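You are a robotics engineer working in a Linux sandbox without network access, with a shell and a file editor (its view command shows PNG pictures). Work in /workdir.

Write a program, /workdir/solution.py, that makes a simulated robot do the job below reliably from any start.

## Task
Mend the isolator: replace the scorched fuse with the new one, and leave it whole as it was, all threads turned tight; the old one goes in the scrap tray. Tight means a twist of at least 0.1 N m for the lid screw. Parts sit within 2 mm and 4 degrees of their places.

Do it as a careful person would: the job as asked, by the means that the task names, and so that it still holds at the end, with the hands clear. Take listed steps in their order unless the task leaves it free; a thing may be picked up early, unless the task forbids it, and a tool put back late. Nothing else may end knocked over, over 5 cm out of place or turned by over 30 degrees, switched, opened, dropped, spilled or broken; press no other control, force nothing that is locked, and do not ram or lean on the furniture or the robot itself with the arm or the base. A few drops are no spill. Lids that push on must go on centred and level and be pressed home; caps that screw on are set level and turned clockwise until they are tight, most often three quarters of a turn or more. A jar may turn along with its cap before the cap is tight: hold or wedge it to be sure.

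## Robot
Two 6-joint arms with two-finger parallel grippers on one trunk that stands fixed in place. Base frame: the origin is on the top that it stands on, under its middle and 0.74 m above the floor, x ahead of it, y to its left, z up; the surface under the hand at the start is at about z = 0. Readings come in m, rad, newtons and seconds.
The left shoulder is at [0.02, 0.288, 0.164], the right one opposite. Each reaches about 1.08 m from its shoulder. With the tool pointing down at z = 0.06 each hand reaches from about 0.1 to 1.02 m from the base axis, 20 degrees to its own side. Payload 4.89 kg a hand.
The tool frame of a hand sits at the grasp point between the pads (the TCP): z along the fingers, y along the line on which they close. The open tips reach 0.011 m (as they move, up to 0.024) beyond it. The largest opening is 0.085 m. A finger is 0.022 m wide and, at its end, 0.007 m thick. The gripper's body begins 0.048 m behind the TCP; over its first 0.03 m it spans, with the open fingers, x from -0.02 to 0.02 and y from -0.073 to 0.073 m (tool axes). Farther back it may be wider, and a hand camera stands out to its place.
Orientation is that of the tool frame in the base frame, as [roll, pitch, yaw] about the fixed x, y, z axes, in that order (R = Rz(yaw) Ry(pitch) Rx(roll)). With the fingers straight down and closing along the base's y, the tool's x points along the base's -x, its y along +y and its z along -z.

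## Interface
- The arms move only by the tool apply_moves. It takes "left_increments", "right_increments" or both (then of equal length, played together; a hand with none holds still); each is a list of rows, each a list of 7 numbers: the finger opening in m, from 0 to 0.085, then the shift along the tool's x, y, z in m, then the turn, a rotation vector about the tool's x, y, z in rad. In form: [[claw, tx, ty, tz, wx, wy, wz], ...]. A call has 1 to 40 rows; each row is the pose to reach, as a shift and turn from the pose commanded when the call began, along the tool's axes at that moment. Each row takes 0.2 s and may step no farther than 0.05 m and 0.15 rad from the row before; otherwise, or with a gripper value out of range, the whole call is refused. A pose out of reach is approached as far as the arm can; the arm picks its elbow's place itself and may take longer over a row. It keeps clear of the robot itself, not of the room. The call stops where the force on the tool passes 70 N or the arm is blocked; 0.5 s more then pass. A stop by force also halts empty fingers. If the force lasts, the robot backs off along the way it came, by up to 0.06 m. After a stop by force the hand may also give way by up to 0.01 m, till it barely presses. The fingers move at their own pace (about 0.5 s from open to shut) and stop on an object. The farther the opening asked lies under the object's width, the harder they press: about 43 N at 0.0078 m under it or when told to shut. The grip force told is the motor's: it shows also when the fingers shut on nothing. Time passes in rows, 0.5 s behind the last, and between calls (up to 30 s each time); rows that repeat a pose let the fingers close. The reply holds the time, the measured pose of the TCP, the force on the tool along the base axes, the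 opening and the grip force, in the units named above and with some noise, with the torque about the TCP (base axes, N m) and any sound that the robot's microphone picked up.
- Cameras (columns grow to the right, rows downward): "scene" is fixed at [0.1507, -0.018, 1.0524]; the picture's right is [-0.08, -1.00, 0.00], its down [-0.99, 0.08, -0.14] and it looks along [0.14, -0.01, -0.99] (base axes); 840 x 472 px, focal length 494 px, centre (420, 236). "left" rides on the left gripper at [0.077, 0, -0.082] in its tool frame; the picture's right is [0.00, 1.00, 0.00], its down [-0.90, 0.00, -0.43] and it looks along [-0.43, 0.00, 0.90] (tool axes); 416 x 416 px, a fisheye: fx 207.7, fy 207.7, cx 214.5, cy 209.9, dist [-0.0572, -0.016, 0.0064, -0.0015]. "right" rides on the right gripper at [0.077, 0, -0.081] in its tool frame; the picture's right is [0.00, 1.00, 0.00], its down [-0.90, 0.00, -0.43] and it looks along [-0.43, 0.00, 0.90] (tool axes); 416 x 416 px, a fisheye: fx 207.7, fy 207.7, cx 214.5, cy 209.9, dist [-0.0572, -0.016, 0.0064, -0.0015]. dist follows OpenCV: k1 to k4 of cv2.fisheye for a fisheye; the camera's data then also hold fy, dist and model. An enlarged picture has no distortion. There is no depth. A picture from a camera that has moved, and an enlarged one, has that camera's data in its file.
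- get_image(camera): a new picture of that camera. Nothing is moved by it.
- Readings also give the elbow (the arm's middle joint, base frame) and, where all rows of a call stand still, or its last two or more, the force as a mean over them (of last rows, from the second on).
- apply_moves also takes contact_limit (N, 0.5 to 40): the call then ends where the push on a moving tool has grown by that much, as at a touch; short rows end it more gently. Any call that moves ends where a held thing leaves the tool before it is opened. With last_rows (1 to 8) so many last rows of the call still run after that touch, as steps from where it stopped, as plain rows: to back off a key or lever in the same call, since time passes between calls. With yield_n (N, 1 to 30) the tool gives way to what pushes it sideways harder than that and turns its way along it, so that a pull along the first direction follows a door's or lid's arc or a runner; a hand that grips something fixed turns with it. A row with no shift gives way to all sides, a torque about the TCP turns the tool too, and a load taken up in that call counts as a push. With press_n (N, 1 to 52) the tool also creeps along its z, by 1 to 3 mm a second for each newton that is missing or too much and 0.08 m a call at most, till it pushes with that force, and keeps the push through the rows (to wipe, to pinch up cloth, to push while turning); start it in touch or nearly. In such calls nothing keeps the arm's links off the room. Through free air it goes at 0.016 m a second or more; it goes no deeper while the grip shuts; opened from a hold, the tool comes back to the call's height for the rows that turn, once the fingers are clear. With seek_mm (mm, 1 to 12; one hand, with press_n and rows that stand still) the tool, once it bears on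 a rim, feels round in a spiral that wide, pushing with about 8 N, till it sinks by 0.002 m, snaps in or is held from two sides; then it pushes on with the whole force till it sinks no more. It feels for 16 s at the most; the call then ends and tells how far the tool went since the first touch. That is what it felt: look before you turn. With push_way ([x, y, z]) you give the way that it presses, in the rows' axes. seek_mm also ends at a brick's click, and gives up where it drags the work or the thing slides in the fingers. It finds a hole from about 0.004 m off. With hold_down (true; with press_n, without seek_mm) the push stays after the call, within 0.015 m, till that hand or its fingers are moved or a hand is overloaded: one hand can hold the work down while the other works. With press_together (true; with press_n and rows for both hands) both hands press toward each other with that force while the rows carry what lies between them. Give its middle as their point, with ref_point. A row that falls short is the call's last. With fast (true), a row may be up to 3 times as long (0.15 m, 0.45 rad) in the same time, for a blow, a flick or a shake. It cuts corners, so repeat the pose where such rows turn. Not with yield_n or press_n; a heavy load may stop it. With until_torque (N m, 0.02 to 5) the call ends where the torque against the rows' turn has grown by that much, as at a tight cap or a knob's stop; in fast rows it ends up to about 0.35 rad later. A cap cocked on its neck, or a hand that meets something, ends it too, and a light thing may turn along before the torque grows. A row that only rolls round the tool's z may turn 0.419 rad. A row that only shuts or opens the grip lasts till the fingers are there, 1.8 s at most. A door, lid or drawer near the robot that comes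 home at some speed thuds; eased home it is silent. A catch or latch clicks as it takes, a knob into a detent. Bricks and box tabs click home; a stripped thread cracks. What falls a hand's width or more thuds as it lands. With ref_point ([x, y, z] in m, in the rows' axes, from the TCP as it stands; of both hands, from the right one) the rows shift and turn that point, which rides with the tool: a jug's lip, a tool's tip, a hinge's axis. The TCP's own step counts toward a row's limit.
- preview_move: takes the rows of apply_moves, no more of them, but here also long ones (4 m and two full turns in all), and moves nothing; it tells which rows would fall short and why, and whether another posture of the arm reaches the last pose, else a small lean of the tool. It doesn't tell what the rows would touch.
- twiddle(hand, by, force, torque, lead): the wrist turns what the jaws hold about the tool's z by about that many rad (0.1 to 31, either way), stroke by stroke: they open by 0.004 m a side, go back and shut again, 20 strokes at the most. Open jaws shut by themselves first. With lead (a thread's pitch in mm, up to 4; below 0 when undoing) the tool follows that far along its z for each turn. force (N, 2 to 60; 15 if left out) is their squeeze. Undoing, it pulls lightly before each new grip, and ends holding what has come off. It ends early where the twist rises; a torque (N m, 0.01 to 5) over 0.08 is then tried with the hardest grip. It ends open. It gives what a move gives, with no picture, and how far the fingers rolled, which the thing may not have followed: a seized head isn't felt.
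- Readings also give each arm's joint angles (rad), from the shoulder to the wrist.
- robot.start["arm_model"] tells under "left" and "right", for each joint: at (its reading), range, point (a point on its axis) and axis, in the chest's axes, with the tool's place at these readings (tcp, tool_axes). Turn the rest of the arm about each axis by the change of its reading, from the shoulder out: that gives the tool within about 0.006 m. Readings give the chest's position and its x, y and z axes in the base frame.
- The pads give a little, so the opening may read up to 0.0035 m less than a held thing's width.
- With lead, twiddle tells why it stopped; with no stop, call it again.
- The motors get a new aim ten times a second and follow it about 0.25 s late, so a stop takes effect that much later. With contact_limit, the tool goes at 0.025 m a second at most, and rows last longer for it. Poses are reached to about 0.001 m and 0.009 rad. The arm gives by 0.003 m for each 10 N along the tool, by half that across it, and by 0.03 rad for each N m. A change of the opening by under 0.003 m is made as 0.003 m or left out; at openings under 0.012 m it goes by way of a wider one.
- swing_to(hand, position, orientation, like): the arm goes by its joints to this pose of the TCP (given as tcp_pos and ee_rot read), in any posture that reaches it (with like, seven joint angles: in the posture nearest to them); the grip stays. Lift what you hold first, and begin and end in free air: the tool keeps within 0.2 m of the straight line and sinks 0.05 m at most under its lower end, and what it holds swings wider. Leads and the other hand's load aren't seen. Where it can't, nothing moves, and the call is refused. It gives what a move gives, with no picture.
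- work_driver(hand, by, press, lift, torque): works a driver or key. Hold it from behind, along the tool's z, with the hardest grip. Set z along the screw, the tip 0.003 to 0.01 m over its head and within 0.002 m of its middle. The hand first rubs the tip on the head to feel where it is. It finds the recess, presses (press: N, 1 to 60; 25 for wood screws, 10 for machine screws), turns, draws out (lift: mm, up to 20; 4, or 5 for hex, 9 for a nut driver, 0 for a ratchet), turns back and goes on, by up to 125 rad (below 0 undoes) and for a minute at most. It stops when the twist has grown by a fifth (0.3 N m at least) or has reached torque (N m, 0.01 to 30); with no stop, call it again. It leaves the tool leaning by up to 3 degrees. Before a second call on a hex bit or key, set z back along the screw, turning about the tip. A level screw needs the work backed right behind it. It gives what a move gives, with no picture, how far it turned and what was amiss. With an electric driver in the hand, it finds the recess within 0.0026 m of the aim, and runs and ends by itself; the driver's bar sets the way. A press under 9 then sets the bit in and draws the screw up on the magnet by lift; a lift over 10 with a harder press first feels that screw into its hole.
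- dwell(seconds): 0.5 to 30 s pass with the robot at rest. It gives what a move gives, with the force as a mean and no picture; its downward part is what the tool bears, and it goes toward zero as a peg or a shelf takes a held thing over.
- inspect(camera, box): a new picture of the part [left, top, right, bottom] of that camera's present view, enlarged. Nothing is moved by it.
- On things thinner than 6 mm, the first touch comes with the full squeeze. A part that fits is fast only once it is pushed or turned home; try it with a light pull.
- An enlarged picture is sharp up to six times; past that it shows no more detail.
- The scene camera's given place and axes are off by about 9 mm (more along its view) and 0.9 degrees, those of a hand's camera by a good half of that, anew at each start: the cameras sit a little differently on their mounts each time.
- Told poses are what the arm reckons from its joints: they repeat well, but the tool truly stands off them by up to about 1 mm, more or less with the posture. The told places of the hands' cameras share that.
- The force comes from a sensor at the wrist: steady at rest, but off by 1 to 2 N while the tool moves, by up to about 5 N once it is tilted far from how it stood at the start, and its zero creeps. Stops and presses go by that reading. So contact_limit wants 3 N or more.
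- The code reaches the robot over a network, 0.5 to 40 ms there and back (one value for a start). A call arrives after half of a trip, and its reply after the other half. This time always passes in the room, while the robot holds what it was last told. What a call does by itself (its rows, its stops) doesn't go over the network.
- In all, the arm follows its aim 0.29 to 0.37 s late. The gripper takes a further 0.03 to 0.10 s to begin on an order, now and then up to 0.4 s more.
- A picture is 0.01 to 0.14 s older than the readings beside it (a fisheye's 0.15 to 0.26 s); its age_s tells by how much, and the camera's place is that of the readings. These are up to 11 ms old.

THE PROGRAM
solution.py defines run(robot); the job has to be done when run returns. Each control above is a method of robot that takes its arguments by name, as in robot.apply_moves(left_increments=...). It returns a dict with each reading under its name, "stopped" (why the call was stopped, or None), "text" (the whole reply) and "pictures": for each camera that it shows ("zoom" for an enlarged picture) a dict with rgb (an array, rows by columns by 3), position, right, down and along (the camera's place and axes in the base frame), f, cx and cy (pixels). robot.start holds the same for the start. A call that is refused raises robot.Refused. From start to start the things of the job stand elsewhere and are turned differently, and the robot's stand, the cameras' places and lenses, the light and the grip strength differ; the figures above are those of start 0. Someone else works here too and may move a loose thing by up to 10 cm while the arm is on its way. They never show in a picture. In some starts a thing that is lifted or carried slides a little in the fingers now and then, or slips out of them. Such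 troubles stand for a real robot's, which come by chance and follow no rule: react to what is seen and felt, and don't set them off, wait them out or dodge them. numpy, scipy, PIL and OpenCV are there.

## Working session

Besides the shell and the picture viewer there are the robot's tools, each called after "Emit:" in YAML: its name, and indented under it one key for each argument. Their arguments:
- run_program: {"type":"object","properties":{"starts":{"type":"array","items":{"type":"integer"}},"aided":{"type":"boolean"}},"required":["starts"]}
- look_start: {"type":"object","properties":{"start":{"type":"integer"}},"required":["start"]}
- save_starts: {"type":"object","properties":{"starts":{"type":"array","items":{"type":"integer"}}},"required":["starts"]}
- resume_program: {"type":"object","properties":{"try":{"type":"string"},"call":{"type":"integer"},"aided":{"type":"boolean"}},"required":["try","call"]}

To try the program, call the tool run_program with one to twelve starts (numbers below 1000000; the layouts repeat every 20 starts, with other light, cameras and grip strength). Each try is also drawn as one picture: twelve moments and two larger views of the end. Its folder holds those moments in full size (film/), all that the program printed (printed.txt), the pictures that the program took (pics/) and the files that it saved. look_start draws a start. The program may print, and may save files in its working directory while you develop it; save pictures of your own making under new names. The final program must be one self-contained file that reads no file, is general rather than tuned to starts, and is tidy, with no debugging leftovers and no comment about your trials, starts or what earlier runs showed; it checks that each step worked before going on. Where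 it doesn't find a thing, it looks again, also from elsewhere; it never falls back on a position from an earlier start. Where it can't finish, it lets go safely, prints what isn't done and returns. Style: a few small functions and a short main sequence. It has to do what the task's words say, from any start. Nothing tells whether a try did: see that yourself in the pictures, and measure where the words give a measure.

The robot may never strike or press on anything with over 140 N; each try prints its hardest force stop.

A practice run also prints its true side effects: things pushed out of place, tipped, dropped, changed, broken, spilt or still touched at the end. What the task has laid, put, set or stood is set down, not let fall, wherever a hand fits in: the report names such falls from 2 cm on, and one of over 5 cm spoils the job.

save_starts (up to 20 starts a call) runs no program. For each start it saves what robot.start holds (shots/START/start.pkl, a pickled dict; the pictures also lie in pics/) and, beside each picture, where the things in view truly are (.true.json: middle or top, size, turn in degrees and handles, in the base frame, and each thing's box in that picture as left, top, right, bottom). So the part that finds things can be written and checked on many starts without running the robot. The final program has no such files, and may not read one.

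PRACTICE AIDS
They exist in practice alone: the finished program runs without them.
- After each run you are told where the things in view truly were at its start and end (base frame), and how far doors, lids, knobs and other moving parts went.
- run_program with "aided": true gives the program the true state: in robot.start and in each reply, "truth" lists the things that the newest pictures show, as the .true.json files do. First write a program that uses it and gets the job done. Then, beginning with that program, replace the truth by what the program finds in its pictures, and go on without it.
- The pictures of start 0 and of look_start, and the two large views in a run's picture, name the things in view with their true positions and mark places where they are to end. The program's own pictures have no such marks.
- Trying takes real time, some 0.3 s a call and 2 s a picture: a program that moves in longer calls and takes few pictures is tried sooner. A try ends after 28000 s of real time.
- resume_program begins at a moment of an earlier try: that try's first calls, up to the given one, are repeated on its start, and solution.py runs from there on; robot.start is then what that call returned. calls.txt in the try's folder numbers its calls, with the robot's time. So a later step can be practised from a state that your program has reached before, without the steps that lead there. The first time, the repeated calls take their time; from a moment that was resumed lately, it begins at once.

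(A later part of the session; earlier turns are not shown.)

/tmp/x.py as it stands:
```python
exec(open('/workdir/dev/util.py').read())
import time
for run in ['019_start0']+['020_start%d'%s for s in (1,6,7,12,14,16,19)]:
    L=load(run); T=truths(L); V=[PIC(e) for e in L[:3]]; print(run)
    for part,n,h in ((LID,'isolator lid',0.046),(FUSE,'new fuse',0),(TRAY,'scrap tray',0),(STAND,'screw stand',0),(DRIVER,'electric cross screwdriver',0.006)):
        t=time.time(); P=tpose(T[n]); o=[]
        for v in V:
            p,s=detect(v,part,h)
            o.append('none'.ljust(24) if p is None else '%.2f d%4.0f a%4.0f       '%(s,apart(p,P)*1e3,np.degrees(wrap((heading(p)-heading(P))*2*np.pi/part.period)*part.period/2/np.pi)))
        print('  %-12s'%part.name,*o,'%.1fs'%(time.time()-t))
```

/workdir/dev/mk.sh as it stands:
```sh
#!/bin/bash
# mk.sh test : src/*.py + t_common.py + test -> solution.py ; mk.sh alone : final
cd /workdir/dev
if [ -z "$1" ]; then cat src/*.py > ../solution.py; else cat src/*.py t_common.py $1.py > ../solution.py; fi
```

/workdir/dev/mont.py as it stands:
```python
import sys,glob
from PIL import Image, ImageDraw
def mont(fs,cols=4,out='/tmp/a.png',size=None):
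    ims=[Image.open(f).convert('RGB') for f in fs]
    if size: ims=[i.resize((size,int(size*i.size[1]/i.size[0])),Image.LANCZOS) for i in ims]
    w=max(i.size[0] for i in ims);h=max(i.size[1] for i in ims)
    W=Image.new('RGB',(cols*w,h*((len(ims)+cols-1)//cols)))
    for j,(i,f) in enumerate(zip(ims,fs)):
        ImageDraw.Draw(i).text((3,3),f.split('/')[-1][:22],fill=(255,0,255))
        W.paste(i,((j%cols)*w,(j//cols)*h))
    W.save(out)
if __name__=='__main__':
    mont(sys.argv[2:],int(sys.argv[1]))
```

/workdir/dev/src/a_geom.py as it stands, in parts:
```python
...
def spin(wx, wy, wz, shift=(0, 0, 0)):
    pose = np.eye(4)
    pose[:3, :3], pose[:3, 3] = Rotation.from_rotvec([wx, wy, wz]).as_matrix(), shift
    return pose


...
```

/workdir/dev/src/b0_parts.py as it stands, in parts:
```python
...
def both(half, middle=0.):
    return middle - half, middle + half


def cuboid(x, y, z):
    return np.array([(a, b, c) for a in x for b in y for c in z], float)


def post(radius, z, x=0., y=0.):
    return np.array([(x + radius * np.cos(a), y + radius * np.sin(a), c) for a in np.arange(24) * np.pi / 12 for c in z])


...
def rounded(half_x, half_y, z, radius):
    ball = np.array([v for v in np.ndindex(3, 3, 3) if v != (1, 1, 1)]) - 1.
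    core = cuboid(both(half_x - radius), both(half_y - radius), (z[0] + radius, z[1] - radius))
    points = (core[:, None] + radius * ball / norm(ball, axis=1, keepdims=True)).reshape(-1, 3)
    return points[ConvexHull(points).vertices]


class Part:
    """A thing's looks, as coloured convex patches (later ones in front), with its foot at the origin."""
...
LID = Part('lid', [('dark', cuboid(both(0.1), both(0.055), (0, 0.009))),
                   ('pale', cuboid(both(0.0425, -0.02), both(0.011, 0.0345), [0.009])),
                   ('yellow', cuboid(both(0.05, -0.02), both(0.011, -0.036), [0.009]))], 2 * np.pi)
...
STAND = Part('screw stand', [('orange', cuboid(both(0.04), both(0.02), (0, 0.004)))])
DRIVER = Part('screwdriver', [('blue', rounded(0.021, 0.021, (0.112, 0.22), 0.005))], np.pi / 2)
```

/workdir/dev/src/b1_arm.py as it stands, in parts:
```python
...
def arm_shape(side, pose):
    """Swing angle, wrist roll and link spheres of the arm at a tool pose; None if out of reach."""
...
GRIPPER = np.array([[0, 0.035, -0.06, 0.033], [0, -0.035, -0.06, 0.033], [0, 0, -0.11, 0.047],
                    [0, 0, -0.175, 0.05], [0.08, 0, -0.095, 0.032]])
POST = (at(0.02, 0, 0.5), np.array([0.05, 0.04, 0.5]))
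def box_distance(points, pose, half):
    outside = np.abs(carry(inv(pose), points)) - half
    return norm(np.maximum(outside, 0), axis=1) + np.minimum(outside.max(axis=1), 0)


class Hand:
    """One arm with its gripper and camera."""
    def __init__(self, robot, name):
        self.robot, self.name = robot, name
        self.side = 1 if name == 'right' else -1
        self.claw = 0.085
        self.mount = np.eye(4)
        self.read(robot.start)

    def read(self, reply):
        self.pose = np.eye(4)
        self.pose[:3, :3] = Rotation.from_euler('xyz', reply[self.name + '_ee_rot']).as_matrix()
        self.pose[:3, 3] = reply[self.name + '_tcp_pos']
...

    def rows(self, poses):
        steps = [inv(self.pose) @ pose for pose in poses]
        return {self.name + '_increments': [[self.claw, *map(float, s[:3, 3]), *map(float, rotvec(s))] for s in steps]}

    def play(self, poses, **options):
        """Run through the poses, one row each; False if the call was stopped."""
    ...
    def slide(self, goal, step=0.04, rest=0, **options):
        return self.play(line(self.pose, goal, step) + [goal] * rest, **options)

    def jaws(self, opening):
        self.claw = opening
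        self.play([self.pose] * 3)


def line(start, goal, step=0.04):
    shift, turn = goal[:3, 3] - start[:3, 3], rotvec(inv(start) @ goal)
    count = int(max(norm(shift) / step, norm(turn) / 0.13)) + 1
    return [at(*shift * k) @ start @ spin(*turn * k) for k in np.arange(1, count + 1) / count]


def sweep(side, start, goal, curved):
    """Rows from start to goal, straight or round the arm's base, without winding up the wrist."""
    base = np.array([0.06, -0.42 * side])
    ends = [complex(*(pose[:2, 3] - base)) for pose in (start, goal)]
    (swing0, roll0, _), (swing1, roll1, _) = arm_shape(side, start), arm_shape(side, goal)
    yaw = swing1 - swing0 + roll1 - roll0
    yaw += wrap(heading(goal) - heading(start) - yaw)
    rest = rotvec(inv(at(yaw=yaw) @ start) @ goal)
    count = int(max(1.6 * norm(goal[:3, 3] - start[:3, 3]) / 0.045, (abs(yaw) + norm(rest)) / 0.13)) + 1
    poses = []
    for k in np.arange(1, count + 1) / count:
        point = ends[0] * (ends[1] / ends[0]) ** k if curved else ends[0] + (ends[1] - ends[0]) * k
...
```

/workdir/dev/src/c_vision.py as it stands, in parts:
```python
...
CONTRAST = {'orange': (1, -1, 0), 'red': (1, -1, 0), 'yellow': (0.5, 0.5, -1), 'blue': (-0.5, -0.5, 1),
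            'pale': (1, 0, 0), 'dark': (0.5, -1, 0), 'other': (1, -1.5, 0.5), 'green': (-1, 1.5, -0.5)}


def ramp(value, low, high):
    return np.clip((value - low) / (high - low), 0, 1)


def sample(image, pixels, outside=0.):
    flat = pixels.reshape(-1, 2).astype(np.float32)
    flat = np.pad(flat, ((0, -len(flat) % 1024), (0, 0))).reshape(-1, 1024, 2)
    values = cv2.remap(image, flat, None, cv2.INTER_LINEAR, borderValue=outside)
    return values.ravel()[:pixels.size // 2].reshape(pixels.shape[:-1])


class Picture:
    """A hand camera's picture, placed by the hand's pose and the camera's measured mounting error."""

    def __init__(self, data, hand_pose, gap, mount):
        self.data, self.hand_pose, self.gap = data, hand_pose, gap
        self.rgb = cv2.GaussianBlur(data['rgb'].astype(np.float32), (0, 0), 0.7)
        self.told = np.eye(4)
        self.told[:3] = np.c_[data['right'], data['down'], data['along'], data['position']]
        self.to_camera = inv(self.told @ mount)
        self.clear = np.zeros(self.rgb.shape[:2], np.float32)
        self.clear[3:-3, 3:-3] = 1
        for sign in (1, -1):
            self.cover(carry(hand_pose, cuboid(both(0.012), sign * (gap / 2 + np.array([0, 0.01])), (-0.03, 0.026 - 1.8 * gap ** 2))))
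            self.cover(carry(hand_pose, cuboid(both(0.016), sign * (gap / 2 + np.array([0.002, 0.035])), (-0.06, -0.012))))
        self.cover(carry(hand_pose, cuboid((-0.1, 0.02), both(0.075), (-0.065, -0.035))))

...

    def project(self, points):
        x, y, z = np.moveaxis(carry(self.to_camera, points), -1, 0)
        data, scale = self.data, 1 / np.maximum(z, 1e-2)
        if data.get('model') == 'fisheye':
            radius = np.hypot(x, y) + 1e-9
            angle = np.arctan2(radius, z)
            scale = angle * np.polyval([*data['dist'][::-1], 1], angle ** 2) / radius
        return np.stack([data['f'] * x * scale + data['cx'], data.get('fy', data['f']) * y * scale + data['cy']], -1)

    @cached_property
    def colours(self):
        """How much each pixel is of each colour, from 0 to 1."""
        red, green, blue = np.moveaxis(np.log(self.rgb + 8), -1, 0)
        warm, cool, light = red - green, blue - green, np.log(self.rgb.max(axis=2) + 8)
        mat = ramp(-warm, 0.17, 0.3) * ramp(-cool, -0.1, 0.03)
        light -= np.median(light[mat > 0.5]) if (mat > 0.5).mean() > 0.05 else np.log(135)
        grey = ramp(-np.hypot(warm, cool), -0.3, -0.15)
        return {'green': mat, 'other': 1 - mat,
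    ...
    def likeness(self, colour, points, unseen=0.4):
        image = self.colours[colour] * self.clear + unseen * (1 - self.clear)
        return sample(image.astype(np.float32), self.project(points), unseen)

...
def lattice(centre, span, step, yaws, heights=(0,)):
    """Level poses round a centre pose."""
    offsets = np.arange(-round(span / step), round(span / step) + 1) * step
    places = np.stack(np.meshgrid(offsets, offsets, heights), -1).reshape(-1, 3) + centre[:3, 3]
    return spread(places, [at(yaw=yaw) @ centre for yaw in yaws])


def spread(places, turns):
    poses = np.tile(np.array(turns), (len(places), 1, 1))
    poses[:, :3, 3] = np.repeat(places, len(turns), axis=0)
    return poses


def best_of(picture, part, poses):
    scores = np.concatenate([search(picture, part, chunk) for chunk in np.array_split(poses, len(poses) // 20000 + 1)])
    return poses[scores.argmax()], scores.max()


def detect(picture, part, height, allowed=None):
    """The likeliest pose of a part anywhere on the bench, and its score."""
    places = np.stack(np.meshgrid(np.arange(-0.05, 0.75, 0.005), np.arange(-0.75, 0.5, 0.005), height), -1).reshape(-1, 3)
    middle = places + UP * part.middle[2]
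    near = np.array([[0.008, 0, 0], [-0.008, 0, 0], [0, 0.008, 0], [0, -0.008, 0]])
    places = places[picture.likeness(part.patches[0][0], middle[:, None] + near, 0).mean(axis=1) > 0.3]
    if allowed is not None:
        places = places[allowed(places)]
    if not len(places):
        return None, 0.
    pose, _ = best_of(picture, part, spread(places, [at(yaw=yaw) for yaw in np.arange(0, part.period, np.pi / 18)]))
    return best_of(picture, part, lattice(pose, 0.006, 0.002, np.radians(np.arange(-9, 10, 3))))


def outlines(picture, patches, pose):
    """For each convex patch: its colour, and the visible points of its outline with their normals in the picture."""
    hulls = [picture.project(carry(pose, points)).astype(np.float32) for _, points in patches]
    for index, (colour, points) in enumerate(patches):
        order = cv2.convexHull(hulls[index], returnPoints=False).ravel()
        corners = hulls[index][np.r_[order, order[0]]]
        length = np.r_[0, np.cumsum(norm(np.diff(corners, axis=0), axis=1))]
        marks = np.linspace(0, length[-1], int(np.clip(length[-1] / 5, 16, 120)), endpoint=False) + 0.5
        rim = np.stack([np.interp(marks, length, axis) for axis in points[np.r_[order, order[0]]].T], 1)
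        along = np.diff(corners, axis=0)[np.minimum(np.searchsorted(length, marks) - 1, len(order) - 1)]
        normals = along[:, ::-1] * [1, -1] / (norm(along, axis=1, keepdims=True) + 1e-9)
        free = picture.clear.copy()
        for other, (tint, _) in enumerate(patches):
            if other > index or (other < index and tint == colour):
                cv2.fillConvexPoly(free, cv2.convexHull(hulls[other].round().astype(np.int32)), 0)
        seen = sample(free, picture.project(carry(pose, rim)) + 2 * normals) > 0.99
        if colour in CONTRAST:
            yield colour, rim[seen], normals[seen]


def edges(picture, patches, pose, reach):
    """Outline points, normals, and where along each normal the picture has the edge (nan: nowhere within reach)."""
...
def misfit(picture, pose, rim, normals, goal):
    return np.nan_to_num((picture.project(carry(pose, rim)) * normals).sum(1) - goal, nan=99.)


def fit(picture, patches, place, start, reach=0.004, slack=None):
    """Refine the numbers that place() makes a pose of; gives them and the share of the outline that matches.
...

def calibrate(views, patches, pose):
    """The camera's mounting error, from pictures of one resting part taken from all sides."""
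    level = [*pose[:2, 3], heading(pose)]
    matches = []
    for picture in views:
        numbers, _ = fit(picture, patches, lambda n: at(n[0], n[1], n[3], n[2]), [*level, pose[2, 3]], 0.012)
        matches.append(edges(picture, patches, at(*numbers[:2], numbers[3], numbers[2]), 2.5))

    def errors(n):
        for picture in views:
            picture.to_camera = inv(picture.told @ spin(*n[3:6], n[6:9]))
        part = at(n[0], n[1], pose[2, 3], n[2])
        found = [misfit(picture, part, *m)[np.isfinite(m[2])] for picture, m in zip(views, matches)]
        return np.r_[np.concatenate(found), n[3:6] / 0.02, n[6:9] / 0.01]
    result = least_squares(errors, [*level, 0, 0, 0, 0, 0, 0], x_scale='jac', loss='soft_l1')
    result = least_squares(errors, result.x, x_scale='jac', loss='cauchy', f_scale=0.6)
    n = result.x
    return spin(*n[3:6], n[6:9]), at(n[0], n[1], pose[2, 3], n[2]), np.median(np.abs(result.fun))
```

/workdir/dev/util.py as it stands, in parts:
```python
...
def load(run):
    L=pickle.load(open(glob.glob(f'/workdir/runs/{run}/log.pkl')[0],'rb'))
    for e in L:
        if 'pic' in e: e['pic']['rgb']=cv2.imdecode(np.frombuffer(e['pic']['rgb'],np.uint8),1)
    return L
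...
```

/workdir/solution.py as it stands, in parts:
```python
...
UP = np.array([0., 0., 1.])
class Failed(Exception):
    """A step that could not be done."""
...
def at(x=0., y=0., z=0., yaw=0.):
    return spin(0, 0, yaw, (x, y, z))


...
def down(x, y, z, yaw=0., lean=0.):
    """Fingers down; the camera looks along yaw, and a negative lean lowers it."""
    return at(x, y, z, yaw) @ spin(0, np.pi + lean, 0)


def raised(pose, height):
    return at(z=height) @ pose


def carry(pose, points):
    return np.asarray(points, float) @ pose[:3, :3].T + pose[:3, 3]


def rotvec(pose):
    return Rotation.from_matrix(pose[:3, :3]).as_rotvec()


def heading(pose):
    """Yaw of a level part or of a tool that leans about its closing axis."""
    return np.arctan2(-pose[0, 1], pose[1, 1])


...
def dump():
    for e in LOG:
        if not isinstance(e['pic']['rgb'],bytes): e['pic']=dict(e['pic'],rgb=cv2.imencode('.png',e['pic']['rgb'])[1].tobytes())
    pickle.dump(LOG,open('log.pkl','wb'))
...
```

```bash
cd /workdir/dev && python3 - <<'E'
s=open('src/c_vision.py').read()
a=s.index("def detect("); b=s.index("def outlines(")
s=s[:a]+'''def detect(picture, part, height):
    """The likeliest level pose of a part anywhere on the mat, and its score."""
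    colour, points = part.patches[-1]
    key, circle = points.mean(axis=0), post(1, [0])[::2]
    places = GRID.reshape(-1, 3) + UP * (height + key[2])
    places = places[picture.likeness(colour, places[:, None] + 0.002 * circle, 0).mean(axis=1) > 0.4]
    places = places[picture.likeness('green', places[:, None] + (norm(part.half[:2]) + 0.03) * circle).mean(axis=1) > 0.3]
    if not len(places):
        return None, 0.
    poses = spread(places, [at(yaw=yaw) for yaw in np.arange(0, part.period, np.pi / 24)]) @ at(*-key)
    return best_of(picture, part, lattice(best_of(picture, part, poses)[0], 0.006, 0.002, np.radians(np.arange(-6, 7, 2))))


'''+s[b:]
s=s.replace("""def ramp(""","""GRID = np.stack(np.meshgrid(np.arange(-0.05, 0.8, 0.005), np.arange(-0.75, 0.6, 0.005), 0., indexing='ij'), -1)[:, :, 0]


def ramp(""",1).replace("(-1, 1.5, -0.5)}\n\n\nGRID","(-1, 1.5, -0.5)}\nGRID")
s=s.replace("""        numbers, _ = fit(picture, patches, lambda n: at(n[0], n[1], n[3], n[2]), [*level, pose[2, 3]], 0.012)
        matches.append(edges(picture, patches, at(*numbers[:2], numbers[3], numbers[2]), 2.5))
""","""        near = best_of(picture, part, lattice(pose, 0.03, 0.003, np.radians([-4, -2, 0, 2, 4]), (-0.012, 0, 0.012)))[0]
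        numbers, _ = fit(picture, part.patches, lambda n: near @ at(*n), np.zeros(4), 0.006)
        matches.append(edges(picture, part.patches, near @ at(*numbers), 2.5))
""").replace("def calibrate(views, patches, pose):","def calibrate(views, part, pose):").replace("""        part = at(n[0], n[1], pose[2, 3], n[2])
        found = [misfit(picture, part, *m)""","""        found = [misfit(picture, at(n[0], n[1], pose[2, 3], n[2]), *m)""")
open('src/c_vision.py','w').write(s)

s=open('src/b0_parts.py').read()
s=s.replace("""DRIVER = Part('screwdriver', [('blue', rounded(0.021, 0.021, (0.112, 0.22), 0.005))], np.pi / 2)""",
"""DRIVER = Part('screwdriver', [('blue', rounded(0.021, 0.021, (0.112, 0.22), 0.005))], np.pi / 2)
BLOCK = Part('tool block', [('orange', cuboid(both(0.0525), both(0.035), (0, 0.07)))])
PLUG = Part('plug', [('orange', cuboid(both(0.017), both(0.024), (0.025, 0.028))), ('orange', rounded(0.008, 0.021, (0.028, 0.054), 0.003))])
GUARD = Part('guard', [('yellow', cuboid(both(0.044), both(0.038), (0, 0.014)))])
BOX = Part('isolator', [('pale', cuboid(both(0.122), (-0.075, 0.062), (0, 0.052)))], 2 * np.pi)""")
open('src/b0_parts.py','w').write(s)

s=open('src/b1_arm.py').read()
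s=s.replace("""        self.read(robot.start)

""","""        self.read(robot.start)
        self.lens = robot.start['pictures'][name]
        self.camera = inv(self.pose) @ camera_pose(self.lens)

""",1)
s=s.replace("""        self.play([self.pose] * 3)
""","""        self.play([self.pose] * 3)

    def settle(self, goal, point=(0, 0, 0), within=0.0003):
        \"\"\"Go to the goal and correct until a point that rides with the tool is in place.\"\"\"
        for _ in range(4):
            self.slide(goal, rest=1)
            if norm(carry(goal, point) - carry(self.pose, point)) < within:
                break

    def wide(self):
        return Picture(self.robot.get_image(camera=self.name)['pictures'][self.name], self.pose, self.gap, self.mount)

    def zoom(self, points):
        \"\"\"An enlarged picture that takes in the points.\"\"\"
        pixels = project(self.lens, carry(inv(self.pose @ self.camera @ self.mount), points))
        half = np.clip(np.ptp(pixels, axis=0).max() / 2, 33, 120)
        middle = np.clip((pixels.min(axis=0) + pixels.max(axis=0)) / 2, half, len(self.lens['rgb']) - 1 - half)
        reply = self.robot.inspect(camera=self.name, box=[int(v) for v in (*(middle - half), *(middle + half))])
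        return Picture(reply['pictures']['zoom'], self.pose, self.gap, self.mount)
""")
open('src/d_arm.py','w').write(s)
import os; os.remove('src/b1_arm.py')

s=open('src/c_vision.py').read()
a=s.index("    def project(self, points):"); b=s.index("    @cached_property")
s=s[:a]+"""    def project(self, points):
        return project(self.data, carry(self.to_camera, points))

"""+s[b:]
s=s.replace("""        self.told = np.eye(4)
        self.told[:3] = np.c_[data['right'], data['down'], data['along'], data['position']]
""","""        self.told = camera_pose(data)
""")
s=s.replace("class Picture:",'''def camera_pose(data):
    return np.vstack([np.c_[data['right'], data['down'], data['along'], data['position']], [0, 0, 0, 1]])


def project(lens, points):
    """Pixels of points given in the camera's frame."""
    x, y, z = np.moveaxis(points, -1, 0)
    scale = 1 / np.maximum(z, 0.01)
    if lens.get('model') == 'fisheye':
        radius = np.hypot(x, y) + 1e-9
        angle = np.arctan2(radius, z)
        scale = angle * np.polyval([*lens['dist'][::-1], 1], angle ** 2) / radius
    return np.stack([lens['f'] * x * scale + lens['cx'], lens.get('fy', lens['f']) * y * scale + lens['cy']], -1)


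class Picture:''')
open('src/c_vision.py','w').write(s)
E
cat > src/e_bench.py <<'E'


# ---------------------------------------------------------------- the bench and the ways across it

HIGH = 0.37
REST = {'right': down(0.37, -0.3, HIGH), 'left': down(0.38, 0.47, HIGH)}


class Bench:
    """The two hands and what is known of the things before them."""

    def __init__(self, robot):
        self.right, self.left = Hand(robot, 'right'), Hand(robot, 'left')
        self.where = {}
        self.free = self.from_tall = np.ones(GRID.shape[:2], np.float32)

    def on_map(self, image, points):
        return sample(image, (points[..., 1::-1] - GRID[0, 0, 1::-1]) / 0.005)

    def survey(self):
        """Look over the whole mat; notes its free part and where the tall leaflet stands."""
        pictures = []
        for y in sorted((-0.45, -0.15, 0.15), reverse=bool(self.right.pose[1, 3] > -0.15)):
            self.travel(self.right, down(0.37, y, HIGH))
            pictures.append(self.right.wide())
        taken = np.uint8(np.max([picture.likeness('green', GRID, 0) for picture in pictures], axis=0) < 0.5)
        large = cv2.morphologyEx(taken, cv2.MORPH_OPEN, np.ones((35, 35), np.uint8))
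        tall = cv2.dilate(large, np.ones((9, 9), np.uint8)) * taken * (GRID[..., 0] > 0.37)
        self.free, self.from_tall = (0.005 * cv2.distanceTransform(np.uint8(1 - m), cv2.DIST_L2, 5) for m in (taken, tall))
        return pictures

    def clearance(self, hand, pose, ignore=(), moving=False):
        """The least distance of an arm from all else; on the move, its fingers and load count too."""
        shape = arm_shape(hand.side, pose)
        if shape is None or abs(shape[1]) > 2.95:
            return -1.
        tool = np.vstack([GRIPPER, hand.extras()]) if moving else GRIPPER
        tool = np.c_[carry(pose, tool[:, :3]), tool[:, 3]]
        balls = np.vstack([tool, shape[2]])
        centres, radii = balls[:, :3], balls[:, 3]
        gaps = [centres[:, 2], box_distance(centres, *POST),
                np.maximum(self.on_map(self.from_tall, centres) + 0.15 * centres[:, 2] + (centres[:, 0] < 0.2), centres[:, 2] - 0.27)]
        gaps += [box_distance(centres, place @ at(*part.middle), part.half)
                 for part, place in self.where.items() if part not in ignore and part is not hand.load]
        other = self.left if hand is self.right else self.right
        others = np.vstack([np.c_[carry(other.pose, GRIPPER[:, :3]), GRIPPER[:, 3]], arm_shape(other.side, other.pose)[2]])
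        return min((np.min(gaps, axis=0) - radii).min(), between(balls, others), between(tool, shape[2][:4]))

    def travel(self, hand, goal):
        """Go by the lowest way that is clear: up, across and down."""
        start, best = hand.pose, (-np.inf, None)
        if arm_shape(hand.side, goal) is None:
            raise Failed('a place is out of reach')
        wanted = min(0.02, *(self.clearance(hand, pose, moving=True) - 0.002 for pose in (start, goal)))
        lowest = max(start[2, 3], goal[2, 3])
        for level in [lowest] + [z for z in (0.17, 0.23, 0.3, HIGH, 0.45) if z > lowest]:
            over = [raised(pose, level - pose[2, 3]) for pose in (start, goal)]
            for curved in (False, True) if all(arm_shape(hand.side, pose) for pose in over) else ():
                rows = line(start, over[0]) + sweep(hand.side, *over, curved) + line(over[1], goal)
                room = min(wanted, *(self.clearance(hand, pose, moving=True) for pose in rows))
                if room > best[0] + 0.002:
                    best = room, rows
            if best[0] >= wanted - 0.002:
                break
        if best[0] < -0.02 or not hand.play(best[1] + [goal]) or norm(hand.pose[:3, 3] - goal[:3, 3]) > 0.005:
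            raise Failed('the way is blocked')

    def choose(self, hand, options, ignore=()):
        """Of options (cost, the tool poses it needs, value), the value of the best one with room for the arm."""
        def worth(option):
            room = min(self.clearance(hand, pose, ignore) for pose in option[1])
            return 40 * min(room, 0.03) - 5 * (room < 0) - option[0]
        return max(options, key=worth)[2]


def between(balls, others):
    return (norm(balls[:, None, :3] - others[:, :3], axis=2) - balls[:, 3:] - others[:, 3]).min()
E
python3 - <<'E'
s=open('/workdir/dev/src/d_arm.py').read()
s=s.replace("""        self.mount = np.eye(4)
""","""        self.mount = np.eye(4)
        self.load, self.hold = None, np.eye(4)
""")
s=s.replace("""    def rows(self, poses):""",'''    def extras(self):
        """Spheres for the fingers and the load, in the tool's frame."""
        balls = [[0, sign * (self.gap / 2 + 0.005), z, 0.013] for sign in (1, -1) for z in (0.011, -0.015)]
        if self.load:
            points = np.vstack([self.load.ring + UP * sign * self.load.half[2] for sign in (1, 0, -1)])
            balls += list(np.c_[carry(self.hold, points), np.zeros(len(points))])
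        return np.array(balls)

    def rows(self, poses):''')
open('/workdir/dev/src/d_arm.py','w').write(s)
E
cat > t_common.py <<'E'


import pickle, sys, traceback
np.set_printoptions(precision=4, suppress=True, linewidth=200)
LOG=[]; TRUTH={}; TAG=['']
class Spy:
    def __init__(s,robot): s.r=robot; s.start=robot.start; s.Refused=robot.Refused; s.note(robot.start); s.t=0; s.n=0
    def note(s,r):
        if r.get('truth'):
            for n in {t['name'] for t in r['truth']}: TRUTH[n]=[t for t in r['truth'] if t['name']==n]
            s.last=r['truth']
    def __getattr__(s,n):
        f=getattr(s.r,n)
        def g(**k):
            r=f(**k); s.n+=1; s.t=r.get('time',s.t)
            if n in('get_image','inspect'): s.note(r)
            extra=[l for l in r['text'].split('\n') if not l.startswith(('left_','right_','chest','time','left joints allow','right joints allow'))]
            if n not in('get_image','inspect','preview_move') and extra: print(f'   [{s.n} t{s.t:.0f}]',' | '.join(e.replace('the force on the tool changed by as much as was asked','CONTACT')[:130] for e in extra))
            return r
        return g
_init=Picture.__init__
def _pinit(s,data,hand_pose,gap,mount):
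    _init(s,data,hand_pose,gap,mount)
    LOG.append(dict(tag=TAG[0],pic=dict(data,rgb=cv2.imencode('.png',data['rgb'])[1].tobytes()),pose=hand_pose.copy(),gap=gap,mount=mount.copy(),truth=getattr(SPY,'last',None)))
Picture.__init__=_pinit
def tag(t): TAG[0]=t
def tpose(n,z=0,k=0): t=TRUTH[n][k]; return at(*t['centre'][:2],z,np.radians(t['yaw']))
def tshow(*names):
    print('      T',[(t['name'][:12],t.get('centre'),t.get('yaw'),t.get('tilt'),t.get('now')) for t in SPY.last if any(n in t['name'] for n in names)])
def st(h,t=''): print(f'{t:12s} [{SPY.n} t{SPY.t:.0f}] {h.name[0]} p{h.pose[:3,3]} F{h.force} M{h.moment} gap {h.gap}')
def run(robot):
    global SPY
    SPY=Spy(robot)
    try: main(SPY)
    except Exception: traceback.print_exc(file=sys.stdout)
    finally: pickle.dump(LOG,open('log.pkl','wb'))
E
cat > t2.py <<'E'
def calib(b,L):
    a=b.right; views=[]
    for roll,z,side,ahead in ((2.4,0.19,0,0.02),(0.8,0.3,0.12,0),(-0.8,0.3,-0.12,0.0),(-2.4,0.19,0,0.02)):
        x,y=L[:2,3]; yaw=arm_shape(1,down(x,y,z))[0]+roll
        opts=[]
        for dz in (0,0.06,0.12):
          for k in (1,-1):
            g=at(x,y,z+dz,yaw)@down(ahead,side*k,0); opts.append((dz*3,[g],g))
        b.travel(a,b.choose(a,opts)); tag('cal'); views.append(a.zoom(carry(L,LID.ring)))
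    a.mount,L,res=calibrate(views,LID,L); print('cal',np.degrees(rotvec(a.mount)),a.mount[:3,3]*1e3,res,L[:3,3],np.degrees(heading(L)))
    return L
def holddown(b,P,f=40):
    l=b.left; l.jaws(0)
    g=b.choose(l,[(abs(d),[g],g) for d in (0,.4,-.4,.8,-.8) for g in [P@down(0,0,0.003,d,-0.6)@at(z=-0.024)]],(BOX,LID,PLUG))
    pre=raised(g,0.02); b.travel(l,pre@at(z=-0.1)); l.slide(pre); l.slide(raised(g,-0.015),step=0.004,contact_limit=5); st(l,'touch')
    l.play([l.pose]*6,press_n=f,push_way=[float(v) for v in l.pose[:3,:3].T@-UP],hold_down=True); st(l,'hold')
def letgo(b):
    l=b.left; l.slide(raised(l.pose,0.03),step=0.01); l.slide(l.pose@at(z=-0.1)); b.travel(l,REST['left'])
def main(robot):
    b=Bench(robot); a,l=b.right,b.left
    for h in (a,l): h.slide(raised(h.pose,HIGH-h.pose[2,3]))
    b.travel(l,REST['left']); tag('survey'); V=b.survey()
    L=max((detect(v,LID,0.046) for v in V),key=lambda r:r[1])[0]
    b.where.update({BOX:raised(L,-0.046),LID:L,PLUG:L@at(0.048,0,-0.016),DRIVER:tpose('electric cross screwdriver',0.006),BLOCK:tpose('tool block')})
    L=calib(b,L); B=raised(L,-0.046); b.where.update({BOX:B,LID:L,PLUG:B@at(0.048,0,0.03)})
    g=B@down(0.048,0,0.088,np.pi/2); a.claw=0.03
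    b.travel(a,raised(g,0.07)); tag('plug_over'); a.zoom(carry(b.where[PLUG],PLUG.ring))
    a.slide(raised(g,0.02)); a.settle(g)
    holddown(b,B@at(-0.028,0,0.072)); a.jaws(0); st(a,'grip')
    a.slide(raised(a.pose,0.02),step=0.002); st(a,'pulled'); letgo(b)
    a.slide(raised(a.pose,0.05),rest=1); tag('plug_held'); a.zoom(carry(a.pose,cuboid(both(.03),both(.03),(0,0.06)))); tshow('plug','isolator')
    park=down(0.36,0.03,0.0585,heading(g)); b.travel(a,raised(park,0.09)); a.slide(raised(park,0.01),rest=1);  tag('plug_held'); a.zoom(carry(a.pose,cuboid(both(.03),both(.03),(0,0.06))))
    a.slide(raised(park,-0.01),step=0.003,contact_limit=4); st(a,'set'); a.jaws(0.03); a.slide(raised(park,0.09),rest=1)
    P=b.where[PLUG]=at(0.36,0.03,0,heading(B))
    for yaw,lean in ((0,0),(0,-0.5),(-1.57,-0.5)):
        b.travel(a,down(0.36,0.03,0.03,heading(g)+yaw,lean)@at(z=-0.14)); tag('plug_table'); a.zoom(carry(P,cuboid(both(.035),both(.035),(0,0.054)))); tshow('plug')
    b.travel(a,B@down(0.06,0,0.15,np.pi/2)); tag('plug_hole'); a.zoom(carry(B,cuboid(both(.04,.06),both(.04),(0.055,))))
    D=b.where[DRIVER]; g=D@down(0,0,0.194,0,-0.26); a.claw=0.07
    b.travel(a,raised(g,0.11)); tag('driver_over'); a.zoom(carry(D,cuboid(both(.04),both(.04),(0.06,0.22))))
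    a.slide(raised(g,0.05)); a.slide(g,contact_limit=4); st(a,'at'); a.jaws(0); st(a,'grip'); a.load,a.hold=DRIVER,inv(a.pose)@D
    a.slide(raised(a.pose,0.1),step=0.02,rest=1); tag('driver_held'); a.zoom(carry(a.pose@a.hold,cuboid(both(.035),both(.035),(0,0.13)))); tshow('electric','way')
    tag('driver_tip'); a.zoom(carry(a.pose@a.hold,cuboid(both(.005),both(.005),(0,0.03))))
    F=at(0.3,-0.1,0.135,np.pi/2); b.travel(a,F@inv(a.hold)); tag('driver_held'); a.zoom(carry(a.pose@a.hold,cuboid(both(.035),both(.035),(0,0.13)))); tshow('electric','way')
    l.claw=0.085; g=down(0.3,-0.1,0.135+0.097,-np.pi/2,-1.0)@at(z=-0.005)
    b.travel(l,g@at(z=-0.15)); l.slide(g,contact_limit=4); st(l,'at')
    l.slide(at(x=-0.023)@g,step=0.002,rest=1,contact_limit=9); st(l,'push'); l.slide(g); l.slide(g@at(z=-0.15)); b.travel(l,REST['left'])
    tag('driver_held'); a.zoom(carry(a.pose@a.hold,cuboid(both(.035),both(.035),(0,0.13)))); tshow('electric','way')
    print(repr(a.hold),repr(a.mount),repr(B))
E
./mk.sh t2; python3 -c "exec(open('/workdir/solution.py').read())"; sed -i 's/^for run in .*/for run in ["019_start0","020_start6","020_start19"]:/' /tmp/x.py; python3 /tmp/x.py
```

```text
019_start0
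  lid          0.66 d   5 a   1        0.77 d   6 a  -1        0.54 d   1 a  -4        0.6s
  new fuse     0.78 d   5 a   1        0.89 d   1 a   1        0.76 d   2 a  -1        3.5s
  scrap tray   0.68 d  29 a  -4        0.73 d  43 a   0        0.91 d   5 a  -3        0.4s
  screw stand  0.93 d  83 a   5        0.93 d  83 a   3        0.91 d  83 a   6        0.7s
  screwdriver  0.71 d  14 a   1        0.63 d   4 a  16        0.65 d  26 a -12        0.3s
020_start6
  lid          0.42 d  20 a  -3        0.72 d  13 a  -2        0.60 d  10 a   0        0.6s
  new fuse     0.87 d  11 a  -5        0.94 d  13 a  -3        0.80 d  21 a  -3        2.9s
  scrap tray   0.73 d  26 a  -4        0.95 d   9 a   0        0.96 d  16 a   2        0.4s
  screw stand  0.95 d 135 a -69        0.97 d  18 a  -2        0.92 d  86 a   6        0.6s
  screwdriver  0.69 d  10 a  -3        0.61 d  21 a -18        0.53 d 741 a -21        0.3s
020_start19
  lid          0.50 d  13 a  -2        0.78 d   3 a   0        0.70 d   8 a  -2        0.6s
  new fuse     0.59 d 400 a -65        0.82 d   9 a  -1        0.80 d   8 a  -3        3.7s
  scrap tray   0.81 d  14 a   2        0.96 d   8 a   2        0.96 d   8 a   4        0.4s
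  screw stand  0.89 d   8 a   0        0.96 d  83 a   6        0.92 d  85 a   8        0.6s
  screwdriver  0.80 d  14 a   0        0.55 d  27 a -25        0.46 d 761 a  32        0.3s
```

Emit:
run_program:
  starts: [0]
  aided: true

```text
start 0: the program ran to its end; ended at 143 s after 73 calls; force stops 0; side effects: wj drivers power is still touched; picture: runs/021_start0/film.png
truly, at the start (base frame, m): isolator middle [0.219, -0.066, 0.026], turned -84.0 degrees; isolator lid middle [0.225, -0.065, 0.059], turned -84.0 degrees; new fuse middle [0.46, -0.15, 0.011], turned -80.0 degrees; lid screw middle [0.216, 0.023, 0.049], turned -84.0 degrees; lid screw middle [0.235, -0.152, 0.049], turned -84.0 degrees; orange service plug middle [0.231, -0.113, 0.057], turned -84.0 degrees; scrap top [0.37, 0.185, 0.004], turned -88.0 degrees; electric cross screwdriver middle [0.434, -0.406, 0.159], turned -72.0 degrees; way bar (green end pushed in: it drives in; red: o middle [0.429, -0.407, 0.108], slid to 0.005 (shut -0.005, open 0.005); leaflet middle [0.692, -0.159, 0.133], turned -90.0 degrees; electric cross screwdriver shaft middle [0.435, -0.406, 0.055], turned to -0.0 degrees (shut 0.0, open 360.0); tool block middle [0.435, -0.405, 0.035], turned -72.0 degrees; fuse rest middle [0.4, -0.255, 0.009], turned -87.0 degrees; scrap tray middle [0.37, 0.185, 0.011], turned -88.0 degrees; screw stand middle [0.315, -0.255, 0.009], turned -92.0 degrees
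truly, at the end (base frame, m): isolator middle [0.219, -0.066, 0.026], turned -84.0 degrees; isolator lid middle [0.225, -0.065, 0.059], turned -84.0 degrees; new fuse middle [0.46, -0.15, 0.011], turned -80.0 degrees; lid screw middle [0.216, 0.023, 0.049], turned -84.0 degrees; lid screw middle [0.235, -0.152, 0.049], turned -84.0 degrees; orange service plug middle [0.36, 0.03, 0.027], turned -84.0 degrees; scrap top [0.37, 0.185, 0.004], turned -88.0 degrees; electric cross screwdriver middle [0.299, -0.1, 0.288], turned 90.0 degrees; way bar (green end pushed in: it drives in; red: o middle [0.294, -0.1, 0.238], slid to -0.005 (shut -0.005, open 0.005); electric cross screwdriver shaft middle [0.298, -0.1, 0.184], turned to -0.0 degrees (shut 0.0, open 360.0); screw stand middle [0.315, -0.255, 0.009], turned -92.0 degrees; fuse rest middle [0.4, -0.255, 0.009], turned -87.0 degrees; scrap tray middle [0.37, 0.185, 0.011], turned -88.0 degrees; tool block middle [0.434, -0.405, 0.035], turned -72.0 degrees
truly, parts that move: way bar (green end pushed in: it drives in; red: o slides from -5 (shut) to 5 (open) mm: 5 at the start, -5 to 5 on the way, -5 at the end; electric cross screwdriver shaft turns from 0 (shut) to 360 (open) degrees: -0 at the start, -0 to -0 on the way, -0 at the end
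244  0.0979] F[ 0.8  0.5 -0.2] M[-0.16  0.03 -0.06] gap 0.0
hold         [31 t62] l p[ 0.2216 -0.0239  0.0976] F[-4.6  4.7 39.8] M[-0.29  0.21 -0.01] gap 0.0
grip         [32 t64] r p[ 0.2308 -0.1128  0.0876] F[-1.  -0.1 -0.1] M[ 0.07 -0.16  0.01] gap 0.016
   [33 t67] heard: pop
pulled       [33 t67] r p[ 0.2306 -0.1129  0.1073] F[-0.6  0.3 -1.9] M[-0.04 -0.1  -0.01] gap 0.016
      T [('isolator', [0.219, -0.066, 0.026], -84.0, 0, None), ('isolator lid', [0.225, -0.065, 0.059], -84.0, 0, None), ('orange servi', [0.23, -0.113, 0.127], -84.0, 0, None)]
   [43 t83] stopped in row 6 (right hand): CONTACT; the commanded pose now lies on the row's line, as far along as the tool got
set          [43 t83] r p[0.3599 0.0299 0.0576] F[0.2 0.2 0.2] M[-0.03 -0.04  0.01] gap 0.016
      T [('orange servi', [0.36, 0.03, 0.027], -84.0, 0, None)]
      T [('orange servi', [0.36, 0.03, 0.027], -84.0, 0, None)]
      T [('orange servi', [0.36, 0.03, 0.027], -84.0, 0, None)]
at           [57 t107] r p[ 0.4339 -0.4061  0.2005] F[-0.7  1.   0.1] M[-0.14 -0.17  0.01] gap 0.0696
grip         [58 t108] r p[ 0.434  -0.4061  0.2007] F[-1.5  0.3 -0.1] M[-0.03 -0.3   0.05] gap 0.042
      T [('electric cro', [0.434, -0.406, 0.259], -72.0, 0, None), ('way bar (gre', [0.429, -0.407, 0.208], None, None, 0.005), ('electric cro', [0.434, -0.405, 0.155], None, None, -0.0)]
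      T [('electric cro', [0.299, -0.1, 0.288], 90.0, 0, None), ('way bar (gre', [0.304, -0.1, 0.238], None, None, 0.005), ('electric cro', [0.298, -0.1, 0.184], None, None, -0.0)]
at           [67 t131] l p[ 0.2993 -0.0956  0.2343] F[ 0.5  0.8 -1.3] M[-0.2   0.02 -0.08] gap 0.0848
   [68 t134] heard: click
push         [68 t134] l p[ 0.2773 -0.0959  0.2345] F[ 1.1  0.7 -1.1] M[-0.15  0.05 -0.15] gap 0.0848
      T [('electric cro', [0.299, -0.1, 0.288], 90.0, 0, None), ('way bar (gre', [0.294, -0.1, 0.238], None, None, -0.005), ('electric cro', [0.298, -0.1, 0.184], None, None, -0.0)]
array([[-0.9654, -0.002 , -0.2609,  0.0509],
       [-0.003 ,  1.    ,  0.0035, -0.0006],
       [ 0.2609,  0.0041, -0.9653,  0.1879],
       [ 0.    ,  0.    ,  0.    ,  1.    ]]) array([[ 1.    ,  0.0036, -0.0009, -0.0032],
       [-0.0036,  1.    , -0.0012,  0.0013],
       [ 0.0009,  0.0012,  1.    ,  0.0003],
       [ 0.    ,  0.    ,  0.    ,  1.    ]]) array([[ 0.1084,  0.9941,  0.    ,  0.2254],
       [-0.9941,  0.1084,  0.    , -0.0656],
       [ 0.    ,  0.    ,  1.    ,  0.    ],
       [ 0.    ,  0.    ,  0.    ,  1.    ]])
```

```bash
cd /workdir; head -8 runs/021_start0/printed.txt | cut -c1-200; python3 dev/mont.py 4 $(ls runs/021_start0/pics/*zoom.png); tail -3 runs/021_start0/calls.txt
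```

```text
cal [ 0.0683 -0.0528 -0.2059] [-3.169   1.2834  0.3184] 0.3031133313050276 [ 0.2254 -0.0656  0.046 ] -83.77586925572666
   [30 t60] stopped in row 7 (left hand): CONTACT; the commanded pose now lies on the row's line, as far along as the tool got
touch        [30 t60] l p[ 0.2218 -0.0244  0.0979] F[ 0.8  0.5 -0.2] M[-0.16  0.03 -0.06] gap 0.0
hold         [31 t62] l p[ 0.2216 -0.0239  0.0976] F[-4.6  4.7 39.8] M[-0.29  0.21 -0.01] gap 0.0
grip         [32 t64] r p[ 0.2308 -0.1128  0.0876] F[-1.  -0.1 -0.1] M[ 0.07 -0.16  0.01] gap 0.016
   [33 t67] heard: pop
pulled       [33 t67] r p[ 0.2306 -0.1129  0.1073] F[-0.6  0.3 -1.9] M[-0.04 -0.1  -0.01] gap 0.016
      T [('isolator', [0.219, -0.066, 0.026], -84.0, 0, None), ('isolator lid', [0.225, -0.065, 0.059], -84.0, 0, None), ('orange servi', [0.23, -0.113, 0.127], -84.0, 0, None)]
71 141.4 s apply_moves
72 142.9 s apply_moves
73 142.9 s inspect
```

View /tmp/a.png

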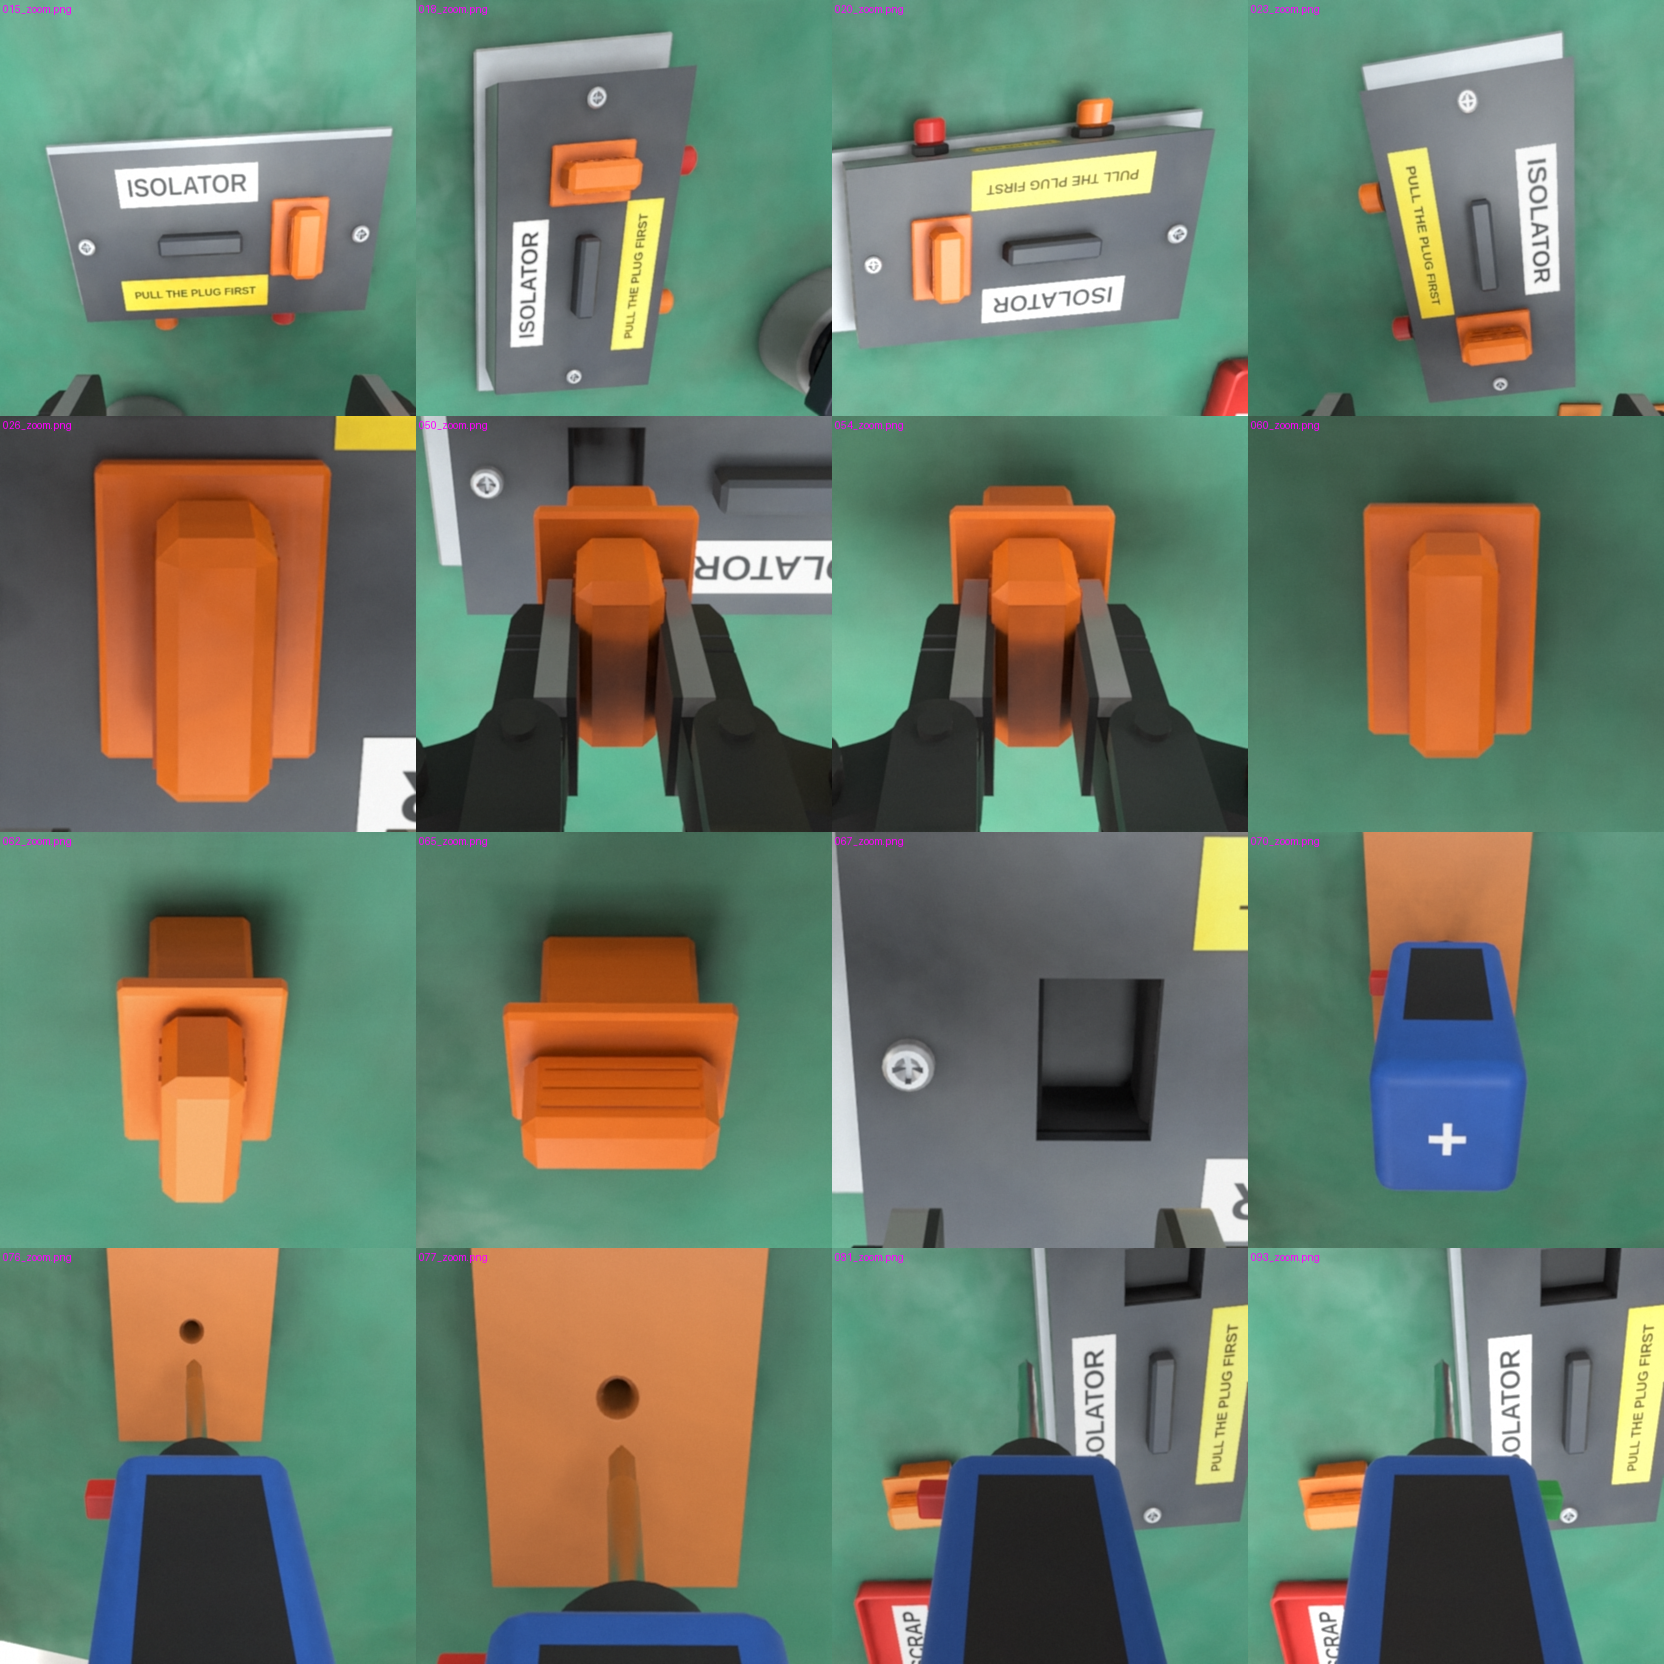

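```bash
cd /workdir/dev && cat > t_res.py <<'E'
def resumed(robot,claw=0.):
    robot.start=dict(robot.start); robot.start['pictures']={n:robot.get_image(camera=n)['pictures'][n] for n in('left','right')}
    b=Bench(robot); b.right.claw=claw; return b
def ortho_(m): 
    m=np.array(m,float); m[:3,:3]=Rotation.from_matrix(m[:3,:3]).as_matrix(); return m
E
cat > t3.py <<'E'
def main(robot):
    b=resumed(robot); a,l=b.right,b.left
    a.hold=ortho_([[-0.9654, -0.002 , -0.2609,  0.0509],[-0.003 ,  1.    ,  0.0035, -0.0006],[ 0.2609,  0.0041, -0.9653,  0.1879],[0,0,0,1]]); a.load=DRIVER
    a.mount=spin(*np.radians([ 0.0683,-0.0528,-0.2059]),(-0.003169,0.0012834,0.0003184)); B=at(0.2254,-0.0656,0,np.radians(-83.776))
    def tip(): return (a.pose@a.hold)[:3,3]
    for x,offs in ((0.088,(0.004,0.003,0.002,0.001,0)),(-0.088,(-0.004,-0.003,-0.002,-0.001,0))):
        S=B@at(x,0,0.06)
        for o in offs:
            g=at(S[0,3]+o,S[1,3],0.063,0.3)@inv(a.hold)
            if o==offs[0]: b.travel(a,raised(g,0.03))
            for k in range(3):
                a.slide(g,rest=1); print('   settle',(tip()-(g@a.hold)[:3,3])*1e3)
                if norm(tip()-(g@a.hold)[:3,3])<0.0003: break
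            tag('tip_over'); a.zoom(carry(S,cuboid(both(.01),both(.01),(0,0.02))))
            a.slide(raised(g,-0.012),step=0.003,contact_limit=3); print('off',o,'touch',(tip()-S[:3,3])*1e3,a.force)
            way=[float(v) for v in a.pose[:3,:3].T@-UP]
            for k in range(2):
                a.play([a.pose]*12,press_n=10,push_way=way); print('   press',(tip()-S[:3,3])*1e3,a.force,a.moment)
            a.slide(raised(a.pose,0.012),step=0.004,rest=1); a.zoom(carry(S,cuboid(both(.01),both(.01),(0,0.02)))); tshow('lid screw','shaft')
            if any(abs(t['centre'][1]-S[1,3])<0.01 and t['centre'][2]>0.0515 for t in TRUTH['lid screw']): break
        a.slide(raised(a.pose,0.03))
E
sed -i 's/cat src\/\*.py t_common.py \$1.py/cat src\/*.py t_common.py t_res.py $1.py/' mk.sh; ./mk.sh t3
```

```text
(no output)
```

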